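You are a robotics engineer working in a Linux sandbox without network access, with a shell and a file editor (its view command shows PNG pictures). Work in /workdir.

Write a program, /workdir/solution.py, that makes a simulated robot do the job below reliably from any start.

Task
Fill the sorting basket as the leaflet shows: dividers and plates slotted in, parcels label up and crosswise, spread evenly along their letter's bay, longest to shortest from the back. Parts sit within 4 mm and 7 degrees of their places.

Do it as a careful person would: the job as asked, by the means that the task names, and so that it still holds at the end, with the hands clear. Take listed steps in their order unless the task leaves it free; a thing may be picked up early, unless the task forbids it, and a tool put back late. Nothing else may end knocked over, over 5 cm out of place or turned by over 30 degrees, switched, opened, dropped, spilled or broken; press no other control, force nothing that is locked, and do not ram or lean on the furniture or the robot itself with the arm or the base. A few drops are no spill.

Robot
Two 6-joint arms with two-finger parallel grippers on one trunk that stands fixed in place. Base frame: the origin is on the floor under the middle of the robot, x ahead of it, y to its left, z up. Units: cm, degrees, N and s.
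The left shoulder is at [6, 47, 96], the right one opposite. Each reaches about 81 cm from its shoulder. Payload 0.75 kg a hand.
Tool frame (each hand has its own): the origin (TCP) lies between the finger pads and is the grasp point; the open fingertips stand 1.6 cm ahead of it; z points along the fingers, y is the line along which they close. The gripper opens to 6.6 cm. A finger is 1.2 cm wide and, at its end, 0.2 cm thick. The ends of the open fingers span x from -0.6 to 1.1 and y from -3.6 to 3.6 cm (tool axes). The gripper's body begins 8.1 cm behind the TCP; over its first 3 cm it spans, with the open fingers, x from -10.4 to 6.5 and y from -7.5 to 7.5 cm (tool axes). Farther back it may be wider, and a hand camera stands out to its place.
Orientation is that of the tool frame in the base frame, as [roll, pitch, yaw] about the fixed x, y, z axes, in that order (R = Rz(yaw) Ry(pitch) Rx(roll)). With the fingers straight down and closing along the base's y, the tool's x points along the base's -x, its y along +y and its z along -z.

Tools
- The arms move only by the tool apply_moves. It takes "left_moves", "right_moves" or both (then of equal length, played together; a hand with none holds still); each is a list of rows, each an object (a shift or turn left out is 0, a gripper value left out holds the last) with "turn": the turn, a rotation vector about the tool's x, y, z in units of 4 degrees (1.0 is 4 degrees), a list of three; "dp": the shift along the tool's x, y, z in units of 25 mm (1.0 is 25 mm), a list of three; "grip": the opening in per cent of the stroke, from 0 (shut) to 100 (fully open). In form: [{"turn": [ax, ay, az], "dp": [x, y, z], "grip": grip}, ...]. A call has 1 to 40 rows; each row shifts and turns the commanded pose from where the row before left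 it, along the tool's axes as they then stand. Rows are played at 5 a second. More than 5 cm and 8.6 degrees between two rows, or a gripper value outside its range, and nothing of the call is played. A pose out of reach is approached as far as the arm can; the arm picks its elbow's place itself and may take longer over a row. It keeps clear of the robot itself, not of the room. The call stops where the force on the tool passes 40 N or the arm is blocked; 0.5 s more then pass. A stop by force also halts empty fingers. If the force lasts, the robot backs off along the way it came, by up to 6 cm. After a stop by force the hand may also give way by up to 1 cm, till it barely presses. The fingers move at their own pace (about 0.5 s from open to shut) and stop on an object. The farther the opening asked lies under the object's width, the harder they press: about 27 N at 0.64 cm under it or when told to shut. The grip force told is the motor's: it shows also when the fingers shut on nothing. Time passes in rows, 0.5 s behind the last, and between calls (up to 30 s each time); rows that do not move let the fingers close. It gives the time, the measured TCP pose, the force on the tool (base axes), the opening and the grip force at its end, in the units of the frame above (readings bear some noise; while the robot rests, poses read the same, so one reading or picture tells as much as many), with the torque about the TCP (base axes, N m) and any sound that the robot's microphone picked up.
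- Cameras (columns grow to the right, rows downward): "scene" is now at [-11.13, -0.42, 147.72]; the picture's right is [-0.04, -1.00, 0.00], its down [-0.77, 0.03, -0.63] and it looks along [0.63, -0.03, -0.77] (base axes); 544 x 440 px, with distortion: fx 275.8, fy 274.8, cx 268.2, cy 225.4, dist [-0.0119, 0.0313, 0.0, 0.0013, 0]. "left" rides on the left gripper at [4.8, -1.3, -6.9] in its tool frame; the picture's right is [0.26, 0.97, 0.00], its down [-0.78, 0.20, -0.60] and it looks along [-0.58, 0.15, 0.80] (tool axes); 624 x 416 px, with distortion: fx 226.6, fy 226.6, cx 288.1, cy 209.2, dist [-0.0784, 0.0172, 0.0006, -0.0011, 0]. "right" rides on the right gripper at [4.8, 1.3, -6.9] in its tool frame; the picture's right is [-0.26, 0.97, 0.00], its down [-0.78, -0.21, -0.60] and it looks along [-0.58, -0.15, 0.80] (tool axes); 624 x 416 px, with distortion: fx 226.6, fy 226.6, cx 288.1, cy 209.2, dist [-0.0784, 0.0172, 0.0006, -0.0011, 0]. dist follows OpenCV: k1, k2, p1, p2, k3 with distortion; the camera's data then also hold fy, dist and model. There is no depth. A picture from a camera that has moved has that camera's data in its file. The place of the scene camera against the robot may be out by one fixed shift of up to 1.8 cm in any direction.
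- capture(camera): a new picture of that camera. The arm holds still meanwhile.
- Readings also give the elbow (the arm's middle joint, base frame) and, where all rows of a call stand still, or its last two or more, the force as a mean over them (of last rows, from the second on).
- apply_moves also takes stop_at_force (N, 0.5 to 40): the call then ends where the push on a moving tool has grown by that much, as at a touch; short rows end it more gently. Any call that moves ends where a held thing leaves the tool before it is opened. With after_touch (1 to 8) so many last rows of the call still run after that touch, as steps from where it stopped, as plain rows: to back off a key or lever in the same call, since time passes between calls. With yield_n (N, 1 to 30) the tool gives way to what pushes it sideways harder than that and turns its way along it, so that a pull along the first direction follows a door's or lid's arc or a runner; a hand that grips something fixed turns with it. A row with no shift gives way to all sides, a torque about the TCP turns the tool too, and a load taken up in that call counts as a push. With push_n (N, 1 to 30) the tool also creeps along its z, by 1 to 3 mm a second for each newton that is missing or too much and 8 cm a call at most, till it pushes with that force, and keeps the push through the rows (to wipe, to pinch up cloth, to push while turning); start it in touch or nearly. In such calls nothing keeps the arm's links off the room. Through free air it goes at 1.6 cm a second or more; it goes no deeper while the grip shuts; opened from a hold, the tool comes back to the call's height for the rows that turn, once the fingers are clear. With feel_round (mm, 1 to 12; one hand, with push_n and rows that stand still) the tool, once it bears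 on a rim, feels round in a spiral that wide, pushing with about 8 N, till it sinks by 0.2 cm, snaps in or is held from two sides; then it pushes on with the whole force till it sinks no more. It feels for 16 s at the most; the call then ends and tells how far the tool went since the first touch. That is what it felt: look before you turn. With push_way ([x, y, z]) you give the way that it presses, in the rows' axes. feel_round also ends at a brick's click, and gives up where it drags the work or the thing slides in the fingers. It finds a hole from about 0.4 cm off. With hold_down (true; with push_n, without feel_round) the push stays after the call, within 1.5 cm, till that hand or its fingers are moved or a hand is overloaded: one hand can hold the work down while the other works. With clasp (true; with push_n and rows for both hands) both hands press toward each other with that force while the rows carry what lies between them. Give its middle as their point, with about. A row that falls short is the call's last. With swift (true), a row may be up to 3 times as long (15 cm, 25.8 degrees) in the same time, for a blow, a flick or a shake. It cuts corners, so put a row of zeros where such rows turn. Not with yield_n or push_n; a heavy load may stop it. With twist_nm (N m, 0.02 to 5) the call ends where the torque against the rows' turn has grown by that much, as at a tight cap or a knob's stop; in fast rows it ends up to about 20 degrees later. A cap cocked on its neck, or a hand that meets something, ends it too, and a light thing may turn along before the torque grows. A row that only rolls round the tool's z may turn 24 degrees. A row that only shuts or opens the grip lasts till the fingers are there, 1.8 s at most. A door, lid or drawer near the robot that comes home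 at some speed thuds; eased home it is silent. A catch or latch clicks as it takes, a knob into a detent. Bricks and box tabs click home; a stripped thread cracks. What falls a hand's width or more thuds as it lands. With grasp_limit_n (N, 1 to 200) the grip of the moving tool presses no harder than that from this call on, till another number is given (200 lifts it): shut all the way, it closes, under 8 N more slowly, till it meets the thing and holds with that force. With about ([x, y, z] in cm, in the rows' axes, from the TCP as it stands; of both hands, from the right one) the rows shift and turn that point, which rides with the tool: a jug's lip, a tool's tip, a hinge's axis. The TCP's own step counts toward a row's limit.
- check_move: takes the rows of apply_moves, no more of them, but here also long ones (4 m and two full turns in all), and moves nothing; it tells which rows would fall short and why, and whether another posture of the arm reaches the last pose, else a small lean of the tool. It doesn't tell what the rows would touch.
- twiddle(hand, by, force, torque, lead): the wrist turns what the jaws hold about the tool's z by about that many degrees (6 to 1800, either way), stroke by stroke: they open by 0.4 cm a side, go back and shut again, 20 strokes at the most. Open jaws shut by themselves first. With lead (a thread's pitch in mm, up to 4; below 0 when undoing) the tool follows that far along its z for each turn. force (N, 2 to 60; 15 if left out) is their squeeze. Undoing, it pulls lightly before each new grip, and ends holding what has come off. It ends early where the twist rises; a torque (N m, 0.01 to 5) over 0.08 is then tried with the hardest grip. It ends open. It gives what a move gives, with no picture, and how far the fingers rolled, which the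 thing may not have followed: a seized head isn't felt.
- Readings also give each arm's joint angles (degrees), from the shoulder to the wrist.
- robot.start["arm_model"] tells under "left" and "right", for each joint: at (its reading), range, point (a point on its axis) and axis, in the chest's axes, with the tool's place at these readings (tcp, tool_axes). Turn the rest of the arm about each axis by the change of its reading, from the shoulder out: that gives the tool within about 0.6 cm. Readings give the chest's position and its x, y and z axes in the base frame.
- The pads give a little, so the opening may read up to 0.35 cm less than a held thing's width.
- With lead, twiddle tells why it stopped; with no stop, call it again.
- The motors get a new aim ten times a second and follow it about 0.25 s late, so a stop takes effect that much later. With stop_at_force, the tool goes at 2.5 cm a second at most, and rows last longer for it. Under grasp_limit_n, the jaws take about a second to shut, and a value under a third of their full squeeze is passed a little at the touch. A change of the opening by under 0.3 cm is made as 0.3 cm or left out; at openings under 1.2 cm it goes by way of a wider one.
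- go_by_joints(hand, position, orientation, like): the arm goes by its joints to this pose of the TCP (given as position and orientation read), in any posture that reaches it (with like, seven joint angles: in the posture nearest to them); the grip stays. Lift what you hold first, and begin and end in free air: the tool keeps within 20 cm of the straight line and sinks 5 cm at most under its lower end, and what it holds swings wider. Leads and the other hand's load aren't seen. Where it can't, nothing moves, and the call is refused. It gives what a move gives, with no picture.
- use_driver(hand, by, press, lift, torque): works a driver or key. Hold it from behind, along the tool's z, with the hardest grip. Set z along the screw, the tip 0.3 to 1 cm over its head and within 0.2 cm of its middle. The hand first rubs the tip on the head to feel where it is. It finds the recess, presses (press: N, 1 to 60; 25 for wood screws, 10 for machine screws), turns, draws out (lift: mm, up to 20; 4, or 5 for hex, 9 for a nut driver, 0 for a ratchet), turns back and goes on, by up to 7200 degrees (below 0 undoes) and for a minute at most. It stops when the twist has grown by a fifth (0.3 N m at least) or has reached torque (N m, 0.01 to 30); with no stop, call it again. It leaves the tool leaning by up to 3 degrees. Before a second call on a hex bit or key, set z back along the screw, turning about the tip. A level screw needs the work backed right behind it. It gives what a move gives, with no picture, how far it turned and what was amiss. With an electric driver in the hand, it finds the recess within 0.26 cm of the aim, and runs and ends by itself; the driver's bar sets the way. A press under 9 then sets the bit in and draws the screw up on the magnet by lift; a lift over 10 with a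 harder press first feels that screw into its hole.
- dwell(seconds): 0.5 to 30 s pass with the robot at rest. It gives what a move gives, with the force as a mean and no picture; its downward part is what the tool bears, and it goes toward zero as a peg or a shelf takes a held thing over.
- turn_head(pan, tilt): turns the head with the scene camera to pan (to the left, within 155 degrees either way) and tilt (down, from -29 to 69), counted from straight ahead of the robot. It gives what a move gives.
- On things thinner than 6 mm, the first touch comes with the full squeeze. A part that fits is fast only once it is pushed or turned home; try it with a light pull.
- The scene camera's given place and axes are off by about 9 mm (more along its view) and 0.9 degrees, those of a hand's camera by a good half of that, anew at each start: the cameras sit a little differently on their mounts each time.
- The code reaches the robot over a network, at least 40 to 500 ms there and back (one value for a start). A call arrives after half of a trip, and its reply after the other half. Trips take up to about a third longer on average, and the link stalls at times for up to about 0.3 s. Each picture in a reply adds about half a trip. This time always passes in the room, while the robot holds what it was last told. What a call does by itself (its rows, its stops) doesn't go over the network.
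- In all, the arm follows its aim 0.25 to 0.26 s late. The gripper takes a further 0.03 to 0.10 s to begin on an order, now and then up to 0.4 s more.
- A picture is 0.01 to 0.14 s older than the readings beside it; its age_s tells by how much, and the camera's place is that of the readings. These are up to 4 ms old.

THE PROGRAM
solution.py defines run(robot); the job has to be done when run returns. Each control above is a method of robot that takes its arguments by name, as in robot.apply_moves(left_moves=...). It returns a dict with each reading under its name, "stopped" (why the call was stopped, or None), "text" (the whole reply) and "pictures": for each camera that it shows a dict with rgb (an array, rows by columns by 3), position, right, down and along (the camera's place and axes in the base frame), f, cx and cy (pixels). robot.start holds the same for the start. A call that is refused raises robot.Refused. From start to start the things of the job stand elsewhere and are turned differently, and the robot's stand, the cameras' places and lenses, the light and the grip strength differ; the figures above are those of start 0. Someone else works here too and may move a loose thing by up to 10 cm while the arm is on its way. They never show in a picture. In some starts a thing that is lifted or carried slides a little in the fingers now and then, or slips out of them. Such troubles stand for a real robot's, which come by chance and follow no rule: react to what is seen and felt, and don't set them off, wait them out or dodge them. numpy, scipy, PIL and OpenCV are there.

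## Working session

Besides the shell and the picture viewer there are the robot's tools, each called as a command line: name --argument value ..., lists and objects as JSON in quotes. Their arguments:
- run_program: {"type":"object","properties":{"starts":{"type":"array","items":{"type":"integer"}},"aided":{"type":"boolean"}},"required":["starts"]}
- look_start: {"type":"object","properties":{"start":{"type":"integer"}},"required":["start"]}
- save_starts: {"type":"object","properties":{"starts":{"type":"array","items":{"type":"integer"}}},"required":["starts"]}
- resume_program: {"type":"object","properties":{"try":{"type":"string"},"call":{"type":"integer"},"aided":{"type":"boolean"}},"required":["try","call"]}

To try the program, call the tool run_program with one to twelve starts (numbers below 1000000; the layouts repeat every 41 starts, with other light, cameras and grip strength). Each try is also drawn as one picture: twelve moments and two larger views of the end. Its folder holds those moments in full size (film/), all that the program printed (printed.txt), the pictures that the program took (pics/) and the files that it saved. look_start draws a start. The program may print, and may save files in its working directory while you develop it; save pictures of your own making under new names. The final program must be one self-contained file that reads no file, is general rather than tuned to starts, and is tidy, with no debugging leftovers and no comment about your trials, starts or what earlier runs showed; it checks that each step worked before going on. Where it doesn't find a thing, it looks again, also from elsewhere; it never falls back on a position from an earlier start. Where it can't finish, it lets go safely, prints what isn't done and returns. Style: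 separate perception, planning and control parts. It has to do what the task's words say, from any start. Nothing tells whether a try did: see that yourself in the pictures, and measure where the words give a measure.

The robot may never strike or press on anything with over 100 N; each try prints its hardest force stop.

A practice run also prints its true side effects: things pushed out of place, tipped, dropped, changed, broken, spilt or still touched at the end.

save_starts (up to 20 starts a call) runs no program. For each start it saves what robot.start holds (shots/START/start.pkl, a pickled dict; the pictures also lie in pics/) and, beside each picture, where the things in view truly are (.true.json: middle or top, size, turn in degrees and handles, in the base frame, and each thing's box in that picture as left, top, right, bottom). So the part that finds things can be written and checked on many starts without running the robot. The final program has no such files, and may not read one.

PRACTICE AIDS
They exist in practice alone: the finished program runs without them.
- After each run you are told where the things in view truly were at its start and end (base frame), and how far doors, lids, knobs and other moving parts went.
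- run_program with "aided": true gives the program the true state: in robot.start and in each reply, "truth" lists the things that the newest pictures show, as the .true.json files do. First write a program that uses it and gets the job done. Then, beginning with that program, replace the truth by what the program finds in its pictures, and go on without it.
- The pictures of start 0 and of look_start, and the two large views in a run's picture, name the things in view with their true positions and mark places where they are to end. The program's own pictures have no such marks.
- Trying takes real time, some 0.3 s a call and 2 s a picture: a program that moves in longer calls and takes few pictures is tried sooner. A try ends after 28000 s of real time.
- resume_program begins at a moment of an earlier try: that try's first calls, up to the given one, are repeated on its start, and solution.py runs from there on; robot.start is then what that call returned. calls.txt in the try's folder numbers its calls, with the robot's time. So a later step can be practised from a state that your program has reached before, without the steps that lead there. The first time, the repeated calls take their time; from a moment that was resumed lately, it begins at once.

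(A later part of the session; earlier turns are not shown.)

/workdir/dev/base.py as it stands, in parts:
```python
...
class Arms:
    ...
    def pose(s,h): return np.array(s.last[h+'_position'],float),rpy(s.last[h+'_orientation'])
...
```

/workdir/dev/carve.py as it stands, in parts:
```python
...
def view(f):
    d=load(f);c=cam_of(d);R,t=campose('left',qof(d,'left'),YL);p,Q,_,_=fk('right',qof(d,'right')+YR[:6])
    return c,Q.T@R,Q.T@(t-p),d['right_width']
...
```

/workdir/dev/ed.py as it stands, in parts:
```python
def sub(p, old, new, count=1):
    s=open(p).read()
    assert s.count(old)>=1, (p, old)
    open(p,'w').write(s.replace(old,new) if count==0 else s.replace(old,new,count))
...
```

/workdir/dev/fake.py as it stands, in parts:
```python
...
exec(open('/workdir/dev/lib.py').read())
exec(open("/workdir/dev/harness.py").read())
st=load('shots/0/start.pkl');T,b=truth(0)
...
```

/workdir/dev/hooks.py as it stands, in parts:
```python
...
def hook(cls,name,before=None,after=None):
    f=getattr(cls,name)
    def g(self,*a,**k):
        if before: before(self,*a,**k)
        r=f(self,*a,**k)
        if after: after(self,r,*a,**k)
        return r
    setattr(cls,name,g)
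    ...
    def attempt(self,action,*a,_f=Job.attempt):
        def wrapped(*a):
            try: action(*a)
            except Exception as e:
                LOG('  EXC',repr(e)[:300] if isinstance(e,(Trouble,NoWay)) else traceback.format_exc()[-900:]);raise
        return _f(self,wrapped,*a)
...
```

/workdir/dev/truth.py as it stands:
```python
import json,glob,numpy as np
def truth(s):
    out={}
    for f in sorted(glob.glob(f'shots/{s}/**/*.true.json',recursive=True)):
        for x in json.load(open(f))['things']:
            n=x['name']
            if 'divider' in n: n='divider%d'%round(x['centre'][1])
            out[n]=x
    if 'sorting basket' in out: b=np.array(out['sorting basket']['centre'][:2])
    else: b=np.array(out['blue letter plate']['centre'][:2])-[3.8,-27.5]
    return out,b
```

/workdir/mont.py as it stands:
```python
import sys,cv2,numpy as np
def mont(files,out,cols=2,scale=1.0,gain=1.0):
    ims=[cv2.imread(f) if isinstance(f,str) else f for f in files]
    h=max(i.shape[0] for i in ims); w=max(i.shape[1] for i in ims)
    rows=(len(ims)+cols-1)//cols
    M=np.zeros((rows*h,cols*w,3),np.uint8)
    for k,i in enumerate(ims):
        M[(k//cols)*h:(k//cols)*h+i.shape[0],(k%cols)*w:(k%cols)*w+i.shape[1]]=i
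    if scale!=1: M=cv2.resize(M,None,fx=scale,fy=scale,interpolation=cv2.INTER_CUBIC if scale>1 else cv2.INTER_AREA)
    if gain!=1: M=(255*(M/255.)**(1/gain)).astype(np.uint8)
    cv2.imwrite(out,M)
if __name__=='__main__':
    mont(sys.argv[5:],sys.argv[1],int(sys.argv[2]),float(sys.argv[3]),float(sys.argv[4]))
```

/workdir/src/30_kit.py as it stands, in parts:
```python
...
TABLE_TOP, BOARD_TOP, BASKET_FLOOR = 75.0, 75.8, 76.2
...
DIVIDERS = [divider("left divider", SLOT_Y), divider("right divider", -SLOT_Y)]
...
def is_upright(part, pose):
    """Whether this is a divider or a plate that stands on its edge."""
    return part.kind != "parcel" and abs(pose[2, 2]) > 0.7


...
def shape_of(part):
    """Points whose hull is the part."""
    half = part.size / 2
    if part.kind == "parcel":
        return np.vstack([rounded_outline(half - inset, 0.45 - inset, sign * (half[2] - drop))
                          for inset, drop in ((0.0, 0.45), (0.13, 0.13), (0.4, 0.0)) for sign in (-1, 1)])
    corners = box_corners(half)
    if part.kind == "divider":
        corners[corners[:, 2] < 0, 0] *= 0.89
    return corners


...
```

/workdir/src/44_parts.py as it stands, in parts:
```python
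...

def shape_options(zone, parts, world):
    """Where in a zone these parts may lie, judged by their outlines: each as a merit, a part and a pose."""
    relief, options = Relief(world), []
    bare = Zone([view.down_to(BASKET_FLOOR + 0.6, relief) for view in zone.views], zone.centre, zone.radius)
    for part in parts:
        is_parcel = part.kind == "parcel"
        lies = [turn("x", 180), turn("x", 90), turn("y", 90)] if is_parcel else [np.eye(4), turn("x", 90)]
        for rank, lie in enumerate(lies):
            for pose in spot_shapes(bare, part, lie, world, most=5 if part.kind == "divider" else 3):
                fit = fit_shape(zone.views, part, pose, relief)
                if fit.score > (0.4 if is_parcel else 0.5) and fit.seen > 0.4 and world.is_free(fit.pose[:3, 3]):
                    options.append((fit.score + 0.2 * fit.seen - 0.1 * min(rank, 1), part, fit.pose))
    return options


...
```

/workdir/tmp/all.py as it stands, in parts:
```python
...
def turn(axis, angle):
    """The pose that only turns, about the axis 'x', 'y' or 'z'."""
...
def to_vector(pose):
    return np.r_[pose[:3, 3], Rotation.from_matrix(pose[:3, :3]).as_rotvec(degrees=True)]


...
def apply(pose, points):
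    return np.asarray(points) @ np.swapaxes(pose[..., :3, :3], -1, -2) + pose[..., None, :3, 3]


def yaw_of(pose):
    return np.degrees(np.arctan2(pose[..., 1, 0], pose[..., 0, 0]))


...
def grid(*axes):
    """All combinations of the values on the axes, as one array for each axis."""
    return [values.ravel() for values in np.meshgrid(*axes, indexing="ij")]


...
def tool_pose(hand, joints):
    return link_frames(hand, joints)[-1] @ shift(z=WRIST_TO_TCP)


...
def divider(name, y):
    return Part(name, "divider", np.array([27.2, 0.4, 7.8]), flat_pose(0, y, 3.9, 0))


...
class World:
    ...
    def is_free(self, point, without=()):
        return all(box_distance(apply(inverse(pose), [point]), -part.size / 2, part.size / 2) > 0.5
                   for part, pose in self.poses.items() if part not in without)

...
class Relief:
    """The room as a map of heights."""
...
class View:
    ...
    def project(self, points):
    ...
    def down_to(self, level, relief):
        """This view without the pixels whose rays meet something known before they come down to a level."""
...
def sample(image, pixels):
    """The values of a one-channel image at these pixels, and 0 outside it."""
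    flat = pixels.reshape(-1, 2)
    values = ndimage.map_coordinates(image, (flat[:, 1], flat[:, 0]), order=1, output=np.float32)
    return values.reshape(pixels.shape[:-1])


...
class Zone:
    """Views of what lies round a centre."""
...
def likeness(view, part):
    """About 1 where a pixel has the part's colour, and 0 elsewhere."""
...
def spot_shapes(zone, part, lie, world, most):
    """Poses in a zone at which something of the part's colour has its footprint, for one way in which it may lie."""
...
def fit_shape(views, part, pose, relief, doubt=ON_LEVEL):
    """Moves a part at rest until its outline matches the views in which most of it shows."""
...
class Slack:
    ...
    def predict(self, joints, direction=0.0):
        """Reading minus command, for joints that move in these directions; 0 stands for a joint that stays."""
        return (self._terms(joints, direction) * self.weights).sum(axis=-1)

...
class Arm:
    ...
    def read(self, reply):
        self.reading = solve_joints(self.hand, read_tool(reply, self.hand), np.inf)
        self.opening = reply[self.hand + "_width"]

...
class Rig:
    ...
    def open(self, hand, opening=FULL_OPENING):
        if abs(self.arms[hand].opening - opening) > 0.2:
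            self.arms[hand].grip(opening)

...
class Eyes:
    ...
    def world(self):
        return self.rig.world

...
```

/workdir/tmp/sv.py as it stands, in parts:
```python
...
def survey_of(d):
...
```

```bash
cd /workdir && cat dev/mk.sh dev/harness.py dev/hooks.py dev/aid.py dev/e11.py dev/e10.py; cat tmp/sv4.py tmp/sv5.py; cat dev/ed.py
```

```text
#!/bin/bash
cd /workdir; cat src/*.py dev/harness.py dev/aid.py dev/hooks.py dev/$1.py > solution.py; python3 -m py_compile solution.py

# ---- dev harness
import pickle, time, traceback
np.set_printoptions(precision=2,suppress=True,linewidth=220)
T0=time.time();LIMIT=[4200]
def LOG(*a):
    with open('log.txt','a') as f: print(*a,file=f)
DOWN=np.diag([-1.,1,-1,1])
class Spy:
    """records every picture with the truth"""
    def __init__(s,robot): s.r=robot;s.start=robot.start;s.n=0;s.truth={};s.note('',robot.start);s.calls=0;s.tag='';s.rig=None;s.t=0
    def note(s,cam,r):
        for t in r.get('truth',[]):
            k=t['name']
            if 'divider' in k:
                old=[q for q in s.truth if 'divider' in q]
                k=min(old,key=lambda q:np.linalg.norm(np.subtract(s.truth[q]['centre'],t['centre']))) if len(old)==2 else 'divider%d'%len(old)
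            s.truth[k]=t
    def __getattr__(s,k):
        f=getattr(s.r,k)
        if k=='Refused': return f
        def g(**a):
            if time.time()-T0>LIMIT[0]: LIMIT[0]=1e9;raise TimeoutError('dev limit')
            s.calls+=1;r=f(**a);s.t=r.get('time_s',s.t)
            if r.get('stopped'): LOG('  STOP',s.calls,r['stopped'])
            if k=='capture':
                cam=a['camera'];s.note(cam,r);s.last=r;rig=s.rig;d=dict(pic=r['pictures'][cam],cam=cam,truth=r.get('truth'),tag=s.tag,call=s.calls)
                if rig is not None and rig.world is not None:
                    w=rig.world
                    d.update(opening={h:rig.arms[h].opening for h in HANDS},tools={h:rig.arms[h].tool for h in HANDS},errors={h:m.errors for h,m in rig.calibration.models.items()},told_mount={h:m.told_mount for h,m in rig.calibration.models.items()},basket=w.basket,home=w.home,
                        poses={p.name:q for p,q in w.poses.items()},stands=list(w.stands),tints=dict(s.eyes.tints),held={h:v and (v.part.name,v.grip,v.width) for h,v in rig.held.items()})
                pickle.dump(d,open('v%03d.pkl'%s.n,'wb'));s.n+=1
            return r
        return g

# ---- dev: logging hooks
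_run=run
def hook(cls,name,before=None,after=None):
    f=getattr(cls,name)
    def g(self,*a,**k):
        if before: before(self,*a,**k)
        r=f(self,*a,**k)
        if after: after(self,r,*a,**k)
        return r
    setattr(cls,name,g)
def run(robot):
    S=Spy(robot);J=Job(S);S.rig=rig=J.rig;S.G=None;S.eyes=J.eyes
    def tag(t): S.tag=t
    def stamp(): return 't=%.0f real %.0f call %d v%d'%(S.t,time.time()-T0,S.calls,S.n)
    def rel(p): w=rig.world;return to_vector(inverse(w.target(p))@w.poses[p])[[0,1,2,5]] if p in w.poses else None
    def terr(p,pose):
        if S.G is None or not S.truth: return ''
        return truth_error(S,p,pose)
    def found(s,r):
        if 'sorting basket' in S.truth: S.b0=S.truth['sorting basket']['centre'][:2];S.G=gauge(rig.world.home,S.b0)
        LOG('home',rig.world.home[:2,3],yaw_of(rig.world.home),stamp())
    if 'sorting basket' in S.truth: S.b0=S.truth['sorting basket']['centre'][:2]
    hook(Eyes,'find_basket',lambda s:tag('cal'),found)
    def surveyed(s,r):
        w=rig.world;LOG('survey',stamp(),'missing',[p.name for p in s.missing()])
        if S.G is not None:
            for p,q in w.poses.items():
                t=truth_for(S,p,q)
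                if t and np.linalg.norm((S.G@true_pose(t)-q)[:3,3])>.35: LOG('   ',p.name,truth_error(S,p,q,False))
    hook(Eyes,'survey',lambda s:tag('survey'),surveyed)
    hook(Eyes,'search',lambda s,p,n:(tag('search '+p.name),LOG('  SEARCH',p.name,n,stamp())),lambda s,r,p,n:LOG('  SEARCHED',r and to_vector(rig.world.poses[p]),r and terr(p,rig.world.poses[p]),stamp()))
    def c0(s,p,h): tag('confirm '+p.name);S.old=rig.world.poses[p]
    hook(Eyes,'confirm',c0,lambda s,r,p,h:LOG('  v%d confirm'%(S.n-1),*(('moved %.2f %.0f'%difference(S.old,rig.world.poses[p]),terr(p,rig.world.poses[p])) if p in rig.world.poses else ('GONE',))))
    def g0(s,h,looker=None): tag(('offer ' if looker not in (None,h) else 'grip ')+rig.held[h].part.name);S.old=rig.held[h].grip
    hook(Eyes,'check_grip',g0,lambda s,r,h,looker=None:LOG('  v%d %s'%(S.n-1,'offer' if looker not in (None,h) else 'grip'),'unseen' if S.old is rig.held[h].grip else 'moved %.2f %.0f'%difference(inverse(S.old),inverse(rig.held[h].grip)),terr(rig.held[h].part,rig.arms[h].tool@inverse(rig.held[h].grip))))
    def m0(s,p,v=None): tag('result '+p.name);S.n0=S.n
    hook(Eyes,'measure',m0,lambda s,r,p,v=None:LOG('  v%d RESULT'%(S.n-1),p.name,'+%d'%(S.n-S.n0),rel(p),terr(p,rig.world.poses[p]) if p in rig.world.poses else ''))
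    def t0(s,v=None,**k): S.oldb=rig.world.basket
    def t1(s,r,v,**k):
        d=to_vector(inverse(S.oldb)@rig.world.basket)[[0,1,5]]
        if not r or abs(d[:2]).max()>.15 or S.tag=='slide': LOG('    basket',d if r else 'unseen', rig.world.basket[:2,3]-rig.world.home[:2,3],'%.2f'%yaw_of(inverse(rig.world.home)@rig.world.basket))
    hook(Eyes,'track_basket',t0,t1)
    def t2(s,r): LOG('    both',to_vector(inverse(S.oldb)@rig.world.basket)[[0,1,5]],'at',to_vector(inverse(rig.world.home)@rig.world.basket)[[0,1,5]],'lead',[((tool_pose(h,a.command)-tool_pose(h,a.at_ease))[:3,3]).round(1).tolist() for h,a in rig.arms.items()],[round(a.opening,2) for a in rig.arms.values()])
    hook(Eyes,'track_basket_by_both',t0,t2)
    hook(Handler,'drag',lambda s,p,r:LOG(' drag',describe(r)))
    hook(Eyes,'relocate_basket',lambda s:(tag('relocate'),LOG('  RELOCATE',stamp())))
    hook(Handler,'pick',lambda s,p,r:LOG(' pick',describe(r)))
    hook(Handler,'put',lambda s,r:LOG(' put',describe(r)))
    hook(Handler,'hand_over',lambda s,g,r:LOG(' pass',describe(r)))
    hook(Handler,'_shut_on',None,lambda s,r,h,held:r or LOG('  MISS',held.width,rig.arms[h].opening))
    hook(Handler,'slide_basket',lambda s,g,t:(tag('slide'),LOG('slide to',g[:2,3]-rig.world.home[:2,3],stamp())))
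    hook(SlotSearch,'failed_at',lambda s,f:LOG('  peck failed',to_vector(inverse(s.foot)@f)))
    def ins(s,r,h,looker,seat): LOG('  seated' if r else '  NOT SEATED',to_vector(inverse(seat)@rig.arms[h].tool@inverse(rig.held[h].final_grip)),looker)
    hook(Handler,'_is_seated',None,ins)
    hook(Eyes,'watch',None,lambda s,r,h:r or LOG('  NO WATCH'))
    hook(Job,'bring',lambda s,p:LOG(p.name,stamp()))
    hook(Job,'review',lambda s:LOG('review',stamp()))
    def bo(s): LOG('  TROUBLE',stamp(),traceback.format_exc()[-400:] if 'Trouble' not in traceback.format_exc()[-300:] else '')
    hook(Handler,'back_off',bo)
    def attempt(self,action,*a,_f=Job.attempt):
        def wrapped(*a):
            try: action(*a)
            except Exception as e:
                LOG('  EXC',repr(e)[:300] if isinstance(e,(Trouble,NoWay)) else traceback.format_exc()[-900:]);raise
        return _f(self,wrapped,*a)
    Job.attempt=attempt
    try: experiment(J,S)
    except Exception: LOG(traceback.format_exc()[-2500:])
    LOG('end',stamp(),'drags',sum(J.drags.values()));tag('end');J.eyes.overview()

# ---- dev: truth helpers
BY_NAME={p.name:p for p in PARTS};BY_NAME.update({'blue letter plate':PLATES[0],'green letter plate':PLATES[2],'yellow letter plate':PLATES[1]})
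def true_pose(t):
    if 'divider' in t['name']: return flat_pose(*t['centre'],wrap(t['yaw']+90,180))
    return flat_pose(*t['centre'],t['yaw'])@turn('x',180 if t.get('tilt',0)>135 else 0)
def true_world(things,b=None):
    things=list(things)
    for t in things:
        if t['name']=='sorting basket': b=t['centre'][:2]
    w=World(flat_pose(*b,BASKET_FLOOR,0))
    D=sorted([t for t in things if 'divider' in t['name']],key=lambda t:-t['centre'][1])
    for p,t in list(zip(DIVIDERS,D))+[(BY_NAME[t['name']],t) for t in things if t['name'] in BY_NAME]:
        w.poses[p]=true_pose(t)
        if p.kind!='parcel': w.stands.append(stand_of(p,w.poses[p]))
    return w
def gauge(home,b): return home@inverse(flat_pose(b[0],b[1],BASKET_FLOOR,0))
def guarded(f):
    def run(robot):
        try: f(robot)
        except Exception: LOG(traceback.format_exc()[-1500:])
    return run
def seed_world(S,w):
    T=S.truth;b=T['sorting basket']['centre'][:2];S.G=gauge(w.home,b);tw=true_world(T.values(),b)
    w.poses={p:S.G@q for p,q in tw.poses.items()};w.stands=[(S.G@q,h) for q,h in tw.stands]
def truth_for(S,part,near):
    c=[t for t in S.truth.values() if (BY_NAME.get(t['name']) is part) or (part.kind=='divider' and 'divider' in t['name'])]
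    if not c: return None
    return min(c,key=lambda t:np.linalg.norm(apply(S.G,[t['centre']])[0]-near[:3,3]))
def truth_error(S,part,pose,fresh=True):
    t=truth_for(S,part,pose)
    if t is None or (fresh and not any(t is x for x in S.last.get('truth',[]))): return 'unseen'
    p=S.G@true_pose(t)
    return 'truth-est %s yaw %.0f tilt %s (est tilt %.0f)'%((p-pose)[:3,3],wrap(yaw_of(p)-yaw_of(pose)),t.get('tilt'),np.degrees(np.arccos(np.clip(pose[2,2],-1,1))))
class TrueEyes:
    def __init__(s,rig,S): s.rig,s.S=rig,S
    def floor(s,v):
        w=s.rig.world;f=sight_floor(v,w.basket,1.5)
        if f is None: return 'no floor'
        B=v.pose@inverse(f.camera);mid=shift(*f.middle);e=to_vector(inverse(w.basket@mid)@B@mid)
        if f.holes>80 and abs(e[:2]).max()<.4: w.move_basket(w.basket@mid@flat_pose(e[0],e[1],0,e[5])@inverse(mid))
        return 'floor %d lead %.0f %s'%(f.holes,f.lead,e)
    def confirm(s,part,hand):
        s.S.tag='confirm '+part.name;v=s.rig.picture(hand);w=s.rig.world
        p=s.S.G@true_pose(truth_for(s.S,part,w.poses[part]))
        if abs(wrap(yaw_of(p)-yaw_of(w.poses[part])))>150: p=p@turn('z',180)
        w.poses[part]=p;return p
    def check_grip(s,hand):
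        h=s.rig.held[hand];s.S.tag='grip '+h.part.name;v=s.rig.picture(hand)
        LOG('  v%d grip'%(s.S.n-1),truth_error(s.S,h.part,v.tool@inverse(h.grip)),s.floor(v))
    def check_offer(s,giver):
        h=s.rig.held[giver];s.S.tag='offer '+h.part.name;v=s.rig.picture(other(giver))
        LOG('  v%d offer'%(s.S.n-1),truth_error(s.S,h.part,s.rig.arms[giver].tool@inverse(h.grip)))
    def result(s,part,hand):
        s.S.tag='result '+part.name;s.rig.open(hand);v=s.rig.picture(hand);f=s.floor(v);w=s.rig.world
        LOG('  v%d RESULT'%(s.S.n-1),truth_error(s.S,part,w.poses[part]),f)
def describe(st):
    if isinstance(st,Handover): return 'handover to %s at %s'%(st.hand,st.pose[:3,3])
    G=st.pose@st.grip
    return '%s axis %s pad %s lean %.0f tip %.0f at %s'%(st.hand,'xyz'[np.argmax(abs(st.grip[:3,1]))],apply(st.grip,[PAD])[0],np.degrees(np.arccos(np.clip(-G[2,2],-1,1))),difference(G,st.tool)[1],st.pose[:3,3])
def experiment(J,S):
    LIMIT[0]=2400
    J.attempt(J.prepare)
    for step in (DIVIDERS,PLATES):
        J.attempt(J.bring_basket_near)
        for p in step: J.bring(p)
    J.attempt(J.rig.park,*HANDS)
    print('undone',[p.name for p in J.undone() if p.kind!='parcel'])
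def experiment(J,S): J.run()
exec(open('/workdir/tmp/sv.py').read().split('if __name__')[0])
for d in sys.argv[1:]:
    w,zones,T=survey_of('/workdir/runs/'+d);t0=time.time();find_parts(zones,PARTS,w);w.sort_dividers();out=[]
    for p in PARTS:
        if p not in w.poses: out.append(p.name+' MISSING');continue
        if p not in T: continue
        e=(T[p]-w.poses[p])[:2,3];y=wrap(yaw_of(T[p])-yaw_of(w.poses[p]),180)
        if p.kind=='divider' or np.linalg.norm(e)>.25 or abs(y)>2.5: out.append('%s %s %.1f'%(p.name[:7],e,y))
    print(d,'%.0fs'%(time.time()-t0),out,flush=True)
exec(open('/workdir/tmp/sv.py').read().split('if __name__')[0])
for d in sys.argv[1:]:
    w,zones,T=survey_of('/workdir/runs/'+d);relief=Relief(w);p=DIVIDERS[0];out=[]
    for z in zones:
        bare=Zone([v.down_to(BASKET_FLOOR+.6,relief) for v in z.views],z.centre,z.radius)
        for lie in (np.eye(4),turn('x',90)):
          for q in spot_shapes(bare,p,lie,w,5):
            f=fit_shape(z.views,p,q,relief);e=min([(T[k]-f.pose)[:2,3] for k in DIVIDERS],key=np.linalg.norm)
            if f.score>.3 or abs(e).max()<1: out.append('%s %s%s y%.0f s%.2f v%.2f'%('T' if abs(e).max()<1 else 'F','' if lie[2,2]>.5 else 'lying',(inverse(w.board)@f.pose)[:2,3].round(1),yaw_of(f.pose),f.score,f.seen))
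    print(d,out,flush=True)
def sub(p, old, new, count=1):
    s=open(p).read()
    assert s.count(old)>=1, (p, old)
    open(p,'w').write(s.replace(old,new) if count==0 else s.replace(old,new,count))
def between(p,a,b,new):
    s=open(p).read();i=s.index(a);j=s.index(b,i) if b else len(s)
    open(p,'w').write(s[:i]+new+s[j:])
```

```bash
cd /workdir && cat dev/lib.py tmp/wt.py dev/t2.py
```

```text
import glob,pickle,sys,time
sys.path.insert(0,'/workdir');sys.path.insert(0,'/workdir/dev')
exec(compile(''.join(open(f).read() for f in sorted(glob.glob('/workdir/src/*.py'))),'/workdir/tmp/all.py','exec'))
open('/workdir/tmp/all.py','w').write(''.join(open(f).read() for f in sorted(glob.glob('/workdir/src/*.py'))))
np.set_printoptions(precision=2,suppress=True,linewidth=220)
from mont import mont
from truth import truth
def load(f): return pickle.load(open(f,'rb'))
exec(open('/workdir/dev/aid.py').read())
def views_of(d,tag=None):
    out=[]
    for f in sorted(glob.glob(d+'/v*.pkl')):
        r=load(f);r['n']=int(f[-7:-4])
        if tag is None or r['tag'].startswith(tag): out.append(r)
    return out
def cal_of(r):
    C=Calibration.__new__(Calibration);C.sightings=[];C.baskets=[];C.fingers={}
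    C.models={h:ArmModel(h,r['told_mount'][h],e if e.ndim==2 else np.array([e[:6],0*e[:6],0*e[:6],e[6:]])) for h,e in r['errors'].items()}
    return C
def view_of(r,C=None):
    if r['cam']=='scene': return View(r['pic'])
    return (C or cal_of(r)).correct(View(r['pic'],r['cam'],r['opening'][r['cam']]))
def recal(d):
    """new-style calibration for an old run"""
    A=views_of(d);V=[r for r in A if r['tag']=='cal' and r['cam']!='scene'];last=A[len(V)+1];C=cal_of(last);C.new_basket_place(last['home'])
    for r in V:
        s=sight_floor(view_of(r,C),last['home'],1.5)
        if s and s.lead>4: C.sightings.append((s,0))
    B=C._fit()
    for h in 2*HANDS: B=C.add_fingers(h)
    return C,B
def crop_overlay(v,shapes,centre,half=70,z=4,gain=1.4,lines=()):
    c=np.round(v.project(np.array([centre],float))[0]).astype(int)
    M=np.array([[z,0,(half-c[0])*z],[0,z,(half-c[1])*z]],float)
    im=cv2.warpAffine(v.rgb[...,::-1].copy(),M,(2*half*z,2*half*z),flags=cv2.INTER_CUBIC);im=(255*(im/255.)**(1/gain)).astype(np.uint8)
    for pts,col in shapes:
        p=v.project(outline_samples(v,pts,120)[0])@M[:,:2].T+M[:,2];cv2.polylines(im,[np.round(p).astype(np.int32)],True,col,1,cv2.LINE_AA)
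    for pts,col in lines:
        for p in v.project(pts)@M[:,:2].T+M[:,2]: cv2.circle(im,tuple(np.round(p).astype(int)),1,col,-1)
    return im
PART={p.name:p for p in PARTS}
def held_of(r):
    for h in HANDS:
        if r['held'][h]: n,g,w=r['held'][h];return h,PART[n],r['tools'][h]@inverse(g)
def state(r):
    """view and world as they were at a saved picture"""
    v=view_of(r);w=World(r['home']);w.basket=r['basket'];w.poses={PART[n]:q for n,q in r['poses'].items()};w.stands=r['stands']
    if r['cam']!='scene': v.board_tint=r['tints'].get(r['cam'])
    return v,w
def rec(d,n): return load('/workdir/runs/%s/v%03d.pkl'%(d,n))
def overlay(v,w,gain=1.3,extra=()):
    im=(255*(v.rgb[...,::-1]/255.)**(1/gain)).astype(np.uint8).copy()
    for p,q in list(w.poses.items())+list(extra):
        if (apply(inverse(v.pose),apply(q,shape_of(p)))[:,2]>1).all():
            cv2.polylines(im,[np.round(v.project(outline_samples(v,apply(q,shape_of(p)),120)[0])).astype(np.int32)],True,(0,255,255),1,cv2.LINE_AA)
    return im
def tile(ims,cols,out='/workdir/tmp/m.png',scale=1):
    h=max(i.shape[0] for i in ims);w=max(i.shape[1] for i in ims)
    ims=[np.pad(i,((0,h-i.shape[0]),(0,w-i.shape[1]),(0,0))) for i in ims]+[np.zeros((h,w,3),np.uint8)]*(-len(ims)%cols)
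    cv2.imwrite(out,cv2.resize(np.vstack([np.hstack(ims[i:i+cols]) for i in range(0,len(ims),cols)]),None,fx=scale,fy=scale,interpolation=cv2.INTER_AREA))
exec(open('/workdir/dev/t2.py').read().split("if __name__")[0])
st=load('shots/0/start.pkl')
class R:
    start=st
def place(rig,h,tool,op):
    rig.arms[h].reading=solve_joints(h,tool);rig.arms[h].opening=op
def test(s):
    T,b=truth(s);w=true_world(T.values(),b);out=[]
    if b[0]>43: w.basket=working_places(w)[0]
    for p in DIVIDERS: w.poses[p]=w.target(p)
    for p in PLATES:
        for it in range(3):
            r,c=Planner(w,p,w.target(p)).from_rest(w.poses[p])
            if c>30:
                c2,pl=best_working_place(w,p)
                if c2<c-5: w.move_basket(pl)
                r,c=Planner(w,p,w.target(p)).from_rest(w.poses[p])
            P=Planner(w,p,w.target(p));h,g,wd=r.hand,r.grip,r.width;txt=p.letter+' %s%s'%(h[0],ax(g))
            for k in range(3):
                stp=P.from_hand(h,g,wd)
                if isinstance(stp,Handover): h,g,wd=stp.hand,stp.grip,stp.width;txt+='>%s%s'%(h[0],ax(g))
                else: break
            del w.poses[p]
            rig=Rig(R());rig.world=w;eyes=Eyes(rig);o=other(h)
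            place(rig,h,shift(z=SLOT_DEPTH['plate']+.8)@stp.tool,wd);rig.arms[o].reading=rig.PARKING[o].copy();rig.held[h]=Held(p,g,wd,None)
            def follow(route,speed): rig.arms[o].reading=route[-1]
            rig.arms[o].follow=follow;rig.arms[o].grip=lambda *a:None
            ok=eyes.watch(h)
            if ok:
                cam=rig.arms[o].tool@rig.arms[o].model.mount;pose=rig.arms[h].tool@inverse(g);d=pose[:3,3]-cam[:3,3]
                # arms' least distance
                def sk(hh):
                    F=link_frames(hh,rig.arms[hh].reading);P_=np.array([F[1][:3,3],F[2][:3,3],F[4][:3,3],(F[5]@shift(z=12))[:3,3]]);return np.vstack([np.linspace(a,b_,12) for a,b_ in zip(P_,P_[1:])])
                dm=np.linalg.norm(sk(h)[:,None]-sk(o),axis=-1).min()
                txt+=' (%s) d%.0f %s arms%.0f'%(lean(stp),np.linalg.norm(d),unit(d),dm)
            else: txt+=' NOWATCH'
            out.append(txt);w.poses[p]=stp.pose
            if difference(stp.pose,w.target(p))[0]<.01: break
    print(s,b,(w.basket-w.home)[:2,3],' | '.join(out),flush=True)
for s in map(int,sys.argv[1:]): test(s)
exec(open('/workdir/dev/lib.py').read())
def lean(r): 
    G=r.pose@r.grip
    return 'l%d/t%d'%(round(np.degrees(np.arccos(np.clip(-G[2,2],-1,1)))),round(difference(G,r.tool)[1]))
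def ax(g): return 'xyz'[np.argmax(abs(g[:3,1]))]
def sim(s,kinds,limit):
    T,b=truth(s);w=true_world(T.values(),b);out=[]
    if b[0]>43: w.basket=working_places(w)[0]
    t0=time.time()
    for p in PARTS:
        if p not in w.poses: continue
        if p.kind[:2] not in kinds: w.poses[p]=w.target(p);continue
        txt=p.name.split()[0 if p.kind!='plate' else 1]+':';c0=None
        try:
            for it in range(4):
                r,c=Planner(w,p,w.target(p)).from_rest(w.poses[p])
                if c>30:
                    c2,pl=best_working_place(w,p)
                    if c2<c-5: w.move_basket(pl);txt+=' SLIDE%s'%np.round((pl-w.home)[:2,3]);c0=99
                    r,c=Planner(w,p,w.target(p)).from_rest(w.poses[p])
                if not r: raise Trouble()
                c0=c0 or c;P=Planner(w,p,w.target(p));h,g,wd=r.hand,r.grip,r.width
                txt+=' %.0f %s%s(%s)'%(c,h[0],ax(g),lean(r))
                for k in range(3):
                    st=P.from_hand(h,g,wd)
                    if st is None: raise Trouble()
                    if isinstance(st,Handover): h,g,wd=st.hand,st.grip,st.width;txt+='>>%s%s'%(h[0],ax(g))
                    else: break
                w.poses[p]=st.pose;done=difference(st.pose,w.target(p))[0]<.01
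                txt+='->%s(%s)'%('T' if done else 'R%d,%d'%tuple(st.pose[:2,3]),lean(st))
                if done: break
        except Trouble as e:
            txt+=' FAIL';w.poses[p]=w.target(p);c0=99
        if c0>limit: out.append(txt)
    print(s,b,'%.0fs'%(time.time()-t0),' | '.join(out),flush=True)
if __name__=='__main__':
    for s in map(int,sys.argv[3:]): sim(s,sys.argv[1],float(sys.argv[2]))
```

```bash
cd /workdir && sed -i 's/corners\[corners\[:, 2\] < 0, 0\] \*= 0.89/corners[corners[:, 2] < 0, 0] *= 0.915/' src/30_kit.py && grep -n "0.915" src/30_kit.py && cat tmp/sv.py | head -40
cat > tmp/sv8.py <<'E'
exec(open('/workdir/tmp/sv.py').read().split('if __name__')[0])
def fill(views,part,pose):
    foot=pose[2,3]-abs(pose[2,:3])@part.size/2
    x,z=grid(np.linspace(-.42,.42,15),(0,.2,.38) if is_upright(part,pose) else (-.3,0,.3))
    pts=apply(pose,np.column_stack([x,0*x,z])*part.size);out=[]
    for v in views:
        px=v.project(pts);fr=sample(v.free,px)>.99
        if fr.sum()>5: out.append((sample(likeness(v,part),px)[fr].mean(),fr.sum()))
    return out
for d in sys.argv[1:]:
    w,zones,T=survey_of('/workdir/runs/'+d);relief=Relief(w);p=DIVIDERS[0];print(d)
    for z in zones:
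        bare=Zone([v.down_to(BASKET_FLOOR+.6,relief) for v in z.views],z.centre,z.radius)
        for lie in (np.eye(4),turn('x',90)):
          for q in spot_shapes(bare,p,lie,w,5):
            f=fit_shape(z.views,p,q,relief);e=min([(T[k]-f.pose)[:2,3] for k in DIVIDERS],key=np.linalg.norm)
            if f.score>.4 or abs(e).max()<1:
                F=fill(bare.views,p,f.pose)
                print('  %s %s%s y%.0f s%.2f v%.2f'%('T' if abs(e).max()<1 else 'F','' if lie[2,2]>.5 else 'lying',e.round(1),yaw_of(f.pose),f.score,f.seen),'fill %.2f'%(sum(a*b for a,b in F)/max(sum(b for a,b in F),1)),flush=True)
E
(python3 tmp/sv8.py 016_start{0,7,12,20} 017_start{0,4} 018_start2 > tmp/o1.txt 2>&1 &) ; python3 tmp/sv8.py 018_start{10,26} 019_start{0,10,15,22} > tmp/o2.txt 2>&1; sleep 20; cat tmp/o1.txt tmp/o2.txt
```

```text
122:        corners[corners[:, 2] < 0, 0] *= 0.915
exec(open('/workdir/dev/lib.py').read())
def survey_of(d):
    R=[r for r in views_of(d,'survey')];r0=R[-1];w=World(r0['home']);zones=[]
    T={}
    for r in views_of(d)[:len(R)+16]:
        for t in r['truth'] or []: T[(t['name'],round(t['centre'][1]/3) if 'divider' in t['name'] else 0)]=t
    s=int(d.split('start')[1]);b=truth(s%41 if s>=40 else s)[1];G=gauge(r0['home'],b);tw=true_world(T.values(),b)
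    for hand in HANDS[::-1]:
        V=[view_of(r) for r in R if r['cam']==hand];t=board_tint(V,w)
        for v in V: v.board_tint=t
        zones.append(Zone(V,(w.board@shift(0,34*SIDE[hand]))[:3,3],26.0))
    return w,zones,{p:G@q for p,q in tw.poses.items()}
if __name__=='__main__':
  for d in sys.argv[1:]:
    w,zones,T=survey_of('/workdir/runs/'+d);z=zones[0];relief=Relief(w)
    bare=Zone([v.down_to(BASKET_FLOOR+.6,relief) for v in z.views],z.centre,z.radius)
    print(d,z.views[0].board_tint)
    for p in DIVIDERS[:1]+PLATES:
        sp=spot_shapes(bare,p,np.eye(4),w,3);out=[]
        for q in sp:
            f=fit_shape(z.views,p,q,relief);e=min([(T[k]-f.pose)[:2,3] for k in T if k.kind==p.kind and (k is p or p.kind=='divider')],key=np.linalg.norm)
            out.append('%s s%.2f v%.2f'%(e,f.score,f.seen))
        tr=[fit_shape(z.views,p,T[k],relief) for k in T if k.kind==p.kind and (k is p or p.kind=='divider')]
        print('  ',p.name,out,'TRUE',['%.2f %.2f'%(f.score,f.seen) for f in tr])
016_start0
  T [ 0.1 -0.1] y-1 s0.77 v0.72 fill 0.98
  T [ 0.2 -0. ] y179 s0.73 v0.79 fill 0.99
016_start7
  T [-0.  -0.1] y0 s0.80 v0.52 fill 1.00
  T [0.1 0. ] y0 s0.86 v0.52 fill 1.00
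016_start12
  T [ 0.1 -0.1] y0 s0.70 v0.79 fill 1.00
  T [0. 0.] y0 s0.87 v0.69 fill 1.00
016_start20
  T [ 0. -0.] y179 s0.71 v0.86 fill 1.00
  F [-0.1  5.3] y179 s0.88 v0.59 fill 1.00
017_start0
  T [ 0.1 -0. ] y179 s0.73 v0.66 fill 0.98
  T [ 0.1 -0. ] y179 s0.66 v0.66 fill 0.99
017_start4
  T [-0.4  0.2] y1 s0.68 v0.60 fill 1.00
  T [0.  0.3] y1 s0.89 v0.71 fill 1.00
018_start2
  F [-17.4 -20.5] y90 s0.71 v0.45 fill 0.44
  T [0.1 0. ] y0 s0.72 v0.77 fill 1.00
  T [0.1 0.1] y-0 s0.74 v0.61 fill 1.00
  F [-17.4 -26.4] y90 s0.66 v0.38 fill 0.66
  F [-17.4 -23.5] y90 s0.70 v0.40 fill 0.53
018_start10
  T [0.1 0. ] y1 s0.62 v0.53 fill 1.00
  T [0.1 0.2] y1 s0.69 v0.87 fill 1.00
018_start26
  T [-0.1 -0.1] y0 s0.83 v0.54 fill 1.00
  T [0. 0.] y0 s0.87 v0.53 fill 1.00
019_start0
  T [-0.  -0.1] y179 s0.79 v0.70 fill 0.99
  T [0. 0.] y179 s0.69 v0.74 fill 1.00
019_start10
  T [ 0.2 -0. ] y1 s0.58 v0.48 fill 1.00
  T [0.2 0.2] y1 s0.69 v0.86 fill 1.00
019_start15
  T [-0.1  0.1] y0 s0.86 v0.68 fill 1.00
  T [ 0.  -0.1] y0 s0.57 v0.83 fill 1.00
  F lying[ 0.1 -2.4] y0 s0.47 v0.73 fill 0.72
019_start22
  T [0.1 0.1] y-0 s0.66 v0.73 fill 1.00
  T [0.1 0. ] y180 s0.83 v0.75 fill 1.00
  F lying[ 0.1 -1.6] y-0 s0.43 v0.64 fill 0.85
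```

```bash
cd /workdir && cat > tmp/ed1.py <<'E'
exec(open('/workdir/dev/ed.py').read())
p='/workdir/src/44_parts.py'
sub(p,'''def shape_options(zone, parts, world):''','''def is_filled(views, divider, pose):
    """Whether the upper half of a divider has its colour wherever it shows, so that it is more than an outline."""
    x, z = grid(np.linspace(-0.42, 0.42, 15), (0.0, 0.2, 0.38))
    points = apply(pose, np.column_stack([x, 0 * x, z]) * divider.size)
    seen = [(view, view.project(points)[sample(view.free, view.project(points)) > 0.99]) for view in views]
    values = np.concatenate([sample(likeness(view, divider), pixels) for view, pixels in seen])
    return values.sum() > 0.9 * len(values)


def shape_options(zone, parts, world):''')
sub(p,'''                if fit.score > (0.4 if is_parcel else 0.5) and fit.seen > 0.4 and world.is_free(fit.pose[:3, 3]):
                    options.append''','''                matches = fit.score > (0.5 if part.kind == "plate" else 0.4) and fit.seen > 0.35
                solid = part.kind != "divider" or is_filled(bare.views, part, fit.pose)
                if matches and solid and world.is_free(fit.pose[:3, 3]):
                    options.append''')
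sub(p,"fit.seen > 0.35\n","fit.seen > 0.4\n")
E
python3 tmp/ed1.py; (python3 tmp/sv4.py 016_start{0,7,12,20} 017_start{0,4} 018_start2 > tmp/o1.txt 2>&1 &) ; python3 tmp/sv4.py 018_start{10,26} 019_start{0,10,15,22} > tmp/o2.txt 2>&1; sleep 40; cat tmp/o1.txt tmp/o2.txt
```

```text
016_start0 36s ['left di [ 0.08 -0.11] 0.1', 'right d [ 0.16 -0.01] -0.0', 'thick p [ 0.26 -0.22] -0.1', 'tiny pa [ 0.28 -0.21] -0.3', 'long pa [ 0.24 -0.07] -0.2', 'slim pa [ 0.31 -0.08] -0.3']
016_start7 36s ['left di [-0.04 -0.1 ] -0.1', 'right d [0.06 0.02] -0.0']
016_start12 37s ['left di [ 0.09 -0.05] 0.0', 'right d [0.04 0.03] -0.1']
016_start20 39s ['left di [ 1.1  41.46] -0.0', 'right d [-0.1   5.28] -0.0']
017_start0 33s ['left di [ 0.11 -0.04] 0.0', 'right d [ 0.14 -0.02] -0.1', 'thick p [ 0.26 -0.2 ] 0.2', 'tiny pa [ 0.28 -0.18] -0.4', 'long pa [ 0.26 -0.07] -0.2', 'slim pa [ 0.31 -0.09] -0.2']
017_start4 32s ['left di [-0.45  0.25] 0.1', 'right d [0.04 0.26] 0.0', 'plate A [-0.29  0.09] -0.2', 'plate C [-0.26  0.1 ] -0.6', 'plate B [-0.34  0.08] -0.3']
018_start10 34s ['left di [0.09 0.03] 0.2', 'right d [0.12 0.22] 0.2']
018_start26 36s ['left di [-0.07 -0.14] 0.0', 'right d [0.01 0.03] 0.1', 'stubby  [-0.19 -0.42] 0.1']
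019_start0 35s ['left di [-0.03 -0.08] 0.3', 'right d [0.01 0.04] 0.3', 'tiny pa [ 0.26 -0.09] -0.2', 'slim pa [0.27 0.01] -0.0']
019_start10 34s ['left di [ 0.15 -0.03] 0.2', 'right d [0.18 0.19] 0.3']
019_start15 34s ['left di [ 0.   -0.06] -0.0', 'right d [-0.09  0.1 ] -0.1']
019_start22 32s ['left di [0.11 0.06] 0.1', 'right d [0.14 0.03] 0.1']
```

```bash
cd /workdir && ls runs/019_start4 | head -30; cat runs/019_start4/log.txt | cut -c1-300 | head -30; sed -n 20,45p runs/019_start4/calls.txt | cut -c1-260; grep -h "in the way" runs/01[6-9]*/log.txt | sort | uniq -c; grep -c "in the way" runs/01[6-9]*/log.txt
```

```text
calls.txt
film
film.png
log.txt
pics
printed.txt
solution.py
v000.pkl
v001.pkl
v002.pkl
v003.pkl
v004.pkl
v005.pkl
v006.pkl
v007.pkl
v008.pkl
v009.pkl
v010.pkl
  EXC Trouble('something is in the way of the right arm')
  EXC Traceback (most recent call last):
  File "solution.py", line 2877, in wrapped
    try: action(*a)
         ~~~~~~^^^^
  File "solution.py", line 2609, in bring_basket_near
    places = working_places(self.world)
  File "solution.py", line 1739, in working_places
    x, y = world.home[:2, 3]
           ^^^^^^^^^^
AttributeError: 'NoneType' object has no attribute 'home'

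Traceback (most recent call last):
  File "solution.py", line 2882, in run
    try: experiment(J,S)
         ~~~~~~~~~~^^^^^
  File "solution.py", line 2889, in experiment
    J.attempt(J.bring_basket_near)
    ~~~~~~~~~^^^^^^^^^^^^^^^^^^^^^
  File "solution.py", line 2880, in attempt
    return _f(self,wrapped,*a)
  File "solution.py", line 2584, in attempt
    action(*arguments)
    ~~~~~~^^^^^^^^^^^^
  File "solution.py", line 2877, in wrapped
    try: action(*a)
         ~~~~~~^^^^
  File "solution.py", line 2609, in bring_basket_near
    places = working_places(self.world)
  File "solution.py", line 1739, in working_places
20 58.8 s capture
21 68.2 s apply_moves
22 70.1 s apply_moves
23 70.6 s capture
24 77.9 s apply_moves
25 78.5 s capture
26 82.3 s apply_moves
27 83.4 s apply_moves
28 83.9 s capture
     13   EXC Trouble('something is in the way of the left arm')
     53   EXC Trouble('something is in the way of the right arm')
runs/016_start0/log.txt:9
runs/016_start12/log.txt:0
runs/016_start20/log.txt:0
runs/016_start7/log.txt:3
runs/017_start0/log.txt:1
runs/017_start12/log.txt:0
runs/017_start15/log.txt:0
runs/017_start4/log.txt:1
runs/018_start10/log.txt:25
runs/018_start15/log.txt:24
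runs/018_start2/log.txt:0
runs/018_start26/log.txt:1
runs/019_start0/log.txt:0
runs/019_start10/log.txt:1
runs/019_start15/log.txt:0
runs/019_start22/log.txt:0
runs/019_start26/log.txt:0
runs/019_start4/log.txt:1
```

```bash
cd /workdir && cat > tmp/ed1.py <<'E'
exec(open('/workdir/dev/ed.py').read())
sub('/workdir/dev/harness.py',"""            if k=='capture':
""","""            if k=='apply_moves':
                s.reply=r
                odd=[l for l in r['text'].split('\\n') if not l.startswith(('left_','right_','time_s','chest','head'))]
                with open('trace.txt','a') as t: print(s.calls,'%.1f'%s.t,s.tag,{q:len(v) if isinstance(v,list) else v for q,v in a.items()},odd,file=t)
            if k=='capture':
""")
sub('/workdir/dev/hooks.py',"""    hook(Job,'bring',""","""    def traced(robot,commands,_play=play,**o):
        try: _play(robot,commands,**o)
        finally:
            with open('trace.txt','a') as t:
                for a,c in commands.items():
                    e=to_vector(tool_pose(a.hand,a.reading))[:3]-to_vector(tool_pose(a.hand,np.array(c[-1])-a.reading+a.at_ease*0+a.reading+a.slack.predict(a.reading)))[:3]
                    print('   ',a.hand,'cmd',np.array(c[-1]).round(1),'read-cmd',(a.reading-c[-1]).round(1),'lag',e,'F',np.array(S.reply[a.hand+'_wrist_force']),'J',S.reply[a.hand+'_joint angles'],file=t)
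    globals()['play']=traced
    hook(Job,'bring',""")
E
python3 tmp/ed1.py; cat > dev/e12.py <<'E'
def experiment(J,S):
    LIMIT[0]=400
    J.attempt(J.eyes.find_basket)
    print(open('trace.txt').read()[-3000:])
E
dev/mk.sh e12
```

```text
(no output)
```

run_program --starts '[4]' --aided true

```text
start 4: the program ran to its end; ended at 83 s after 28 calls; force stops 0; side effects: none; picture: runs/020_start4/film.png
truly, at the start (base frame, cm): basket divider middle [60.0, -35.0, 79.7], turned -90.0 degrees; basket divider middle [60.0, -40.2, 79.7], turned -90.0 degrees; blue letter plate middle [65.0, -26.5, 78.5], turned -90.0 degrees; green letter plate middle [74.0, -26.5, 78.5], turned -90.0 degrees; yellow letter plate middle [69.5, -26.5, 78.5], turned -90.0 degrees; thick parcel middle [65.8, 39.9, 77.8], turned -116.0 degrees; flat parcel middle [55.5, -27.0, 76.7], turned -98.0 degrees; roll parcel middle [46.5, 27.5, 77.0], turned -78.0 degrees; long parcel middle [46.5, 38.5, 77.3], turned -95.0 degrees; short parcel middle [62.6, 27.2, 77.1], turned -74.0 degrees; slim parcel middle [56.6, 42.9, 76.8], turned 18.0 degrees; wide parcel middle [46.5, -27.0, 77.1], turned -83.0 degrees; square parcel middle [55.3, 28.5, 77.4], turned -94.0 degrees; stubby parcel middle [74.0, 36.9, 77.2], turned -111.0 degrees; sorting basket middle [61.2, 1.0, 82.2], turned -90.0 degrees; parcel kit board middle [60.0, 1.0, 76.9], turned -90.0 degrees
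truly, at the end (base frame, cm): basket divider middle [60.0, -35.0, 79.7], turned -90.0 degrees; basket divider middle [60.0, -40.2, 79.7], turned -90.0 degrees; blue letter plate middle [65.0, -26.5, 78.5], turned -90.0 degrees; green letter plate middle [74.0, -26.5, 78.5], turned -90.0 degrees; yellow letter plate middle [69.5, -26.5, 78.5], turned -90.0 degrees; thick parcel middle [65.8, 39.9, 77.8], turned -116.0 degrees; flat parcel middle [55.5, -27.0, 76.7], turned -98.0 degrees; roll parcel middle [46.5, 27.5, 77.0], turned -78.0 degrees; tiny parcel middle [73.0, 27.0, 76.7], turned -100.0 degrees; long parcel middle [46.5, 38.5, 77.3], turned -95.0 degrees; short parcel middle [62.6, 27.2, 77.1], turned -74.0 degrees; slim parcel middle [56.6, 42.9, 76.8], turned 18.0 degrees; wide parcel middle [46.5, -27.0, 77.1], turned -83.0 degrees; square parcel middle [55.3, 28.5, 77.4], turned -94.0 degrees; stubby parcel middle [74.0, 36.9, 77.2], turned -111.0 degrees; sorting basket middle [61.2, 1.0, 82.2], turned -90.0 degrees
5 39.4 45.8 11.1 65.3 63.1] read-cmd [-0.   2.2  0.3  0.1  0.6 -0.2] lag [-0.06  0.   -0.65] F [ 4.6 -5.8  0.7] J [42.5, 41.6, 0.0, 46.1, 11.3, 66.0, 62.8]
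14 43.4 cal {'left_moves': 13} ["left joints allow a turn about the tool's z of: [240.0, -100.0]"]
    left cmd [ 36.3   9.8 102.6  26.4  21.1  68.1] read-cmd [ 0.3  1.7  0.1 -1.1  0.5  1.3] lag [ 0.06 -0.33 -0.31] F [ 3.6 -2.9  0. ] J [36.6, 11.5, 0.0, 102.7, 25.7, 21.6, 68.8]
16 46.9 cal {'left_moves': 9} ["left joints allow a turn about the tool's z of: [330.0, -20.0]"]
    left cmd [ 47.6  13.9  97.4 -39.8  29.9 157. ] read-cmd [-0.1  0.4  1.   0.8  0.1 -0.5] lag [-0.08  0.17  0.25] F [-2.3  2.4 -0.6] J [47.5, 14.4, 0.0, 98.4, -38.9, 30.1, 156.3]
18 52.0 cal {'left_moves': 17} ["left joints allow a turn about the tool's z of: [170.0, -170.0]"]
    left cmd [  2.1 -21.5 106.7   1.4  92.4  -1.4] read-cmd [ 0.6  0.8  0.4 -0.4 -0.4  0.8] lag [ 0.32 -0.17  0.1 ] F [ 2.3 -0.7  1. ] J [2.7, -20.7, 0.0, 107.1, 1.0, 92.0, -0.6]
19 57.5 cal {'right_moves': 23} ["right joints allow a turn about the tool's z of: [10.0, -330.0]"]
    right cmd [ 38.4  49.4  31.8   5.7  70.3 157.8] read-cmd [-0.3 -0.   2.6  0.1 -1.  -0.3] lag [ 0.05 -0.4   0.32] F [-3.1 -1.7  0. ] J [38.1, 49.4, 0.0, 34.3, 5.7, 69.3, 157.4]
21 67.3 cal {'right_moves': 40} ["right joints allow a turn about the tool's z of: [300.0, -40.0]"]
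22 69.2 cal {'right_moves': 5} ["right joints allow a turn about the tool's z of: [330.0, -10.0]"]
    right cmd [  41.5   46.8   31.4    0.3   62.4 -163.7] read-cmd [-0.1  2.4  0.3 -0.1  0.3  0.3] lag [ 0.1  -0.04 -1.16] F [4.4 3.2 1. ] J [41.4, 49.3, 0.0, 31.5, 0.2, 62.8, -163.4]
24 76.8 cal {'right_moves': 29} ["right joints allow a turn about the tool's z of: [190.0, -150.0]"]
    right cmd [ 15.8  39.8  45.9  29.8  81.4 -17. ] read-cmd [ 0.2  2.   0.7 -0.7 -0.1 -0.3] lag [ 0.    0.01 -0.88] F [ 3.8  0.7 -0.2] J [16.0, 41.7, 0.0, 46.7, 29.0, 81.3, -17.3]
26 81.0 cal {'right_moves': 12} ["right joints allow a turn about the tool's z of: [170.0, -170.0]"]
    right cmd [ 54.7  39.3  42.6 -12.3  76.2  -0.4] read-cmd [-0.   1.3  0.5  0.2  0.5 -0.1] lag [-0.03 -0.03 -0.11] F [-1.4 -2.6 -1.3] J [54.6, 40.7, 0.0, 43.0, -12.1, 76.7, -0.6]
27 82.1 cal {'right_moves': 1} ["right joints allow a turn about the tool's z of: [170.0, -170.0]"]
    right cmd [ 54.6  39.6  42.2 -12.1  76.7  -0.5] read-cmd [-0.   1.1  0.8 -0.   0.3  0. ] lag [-0.03 -0.07  0.03] F [-1.3 -4.9 -0.9] J [54.6, 40.7, 0.0, 42.9, -12.2, 77.1, -0.5]
```

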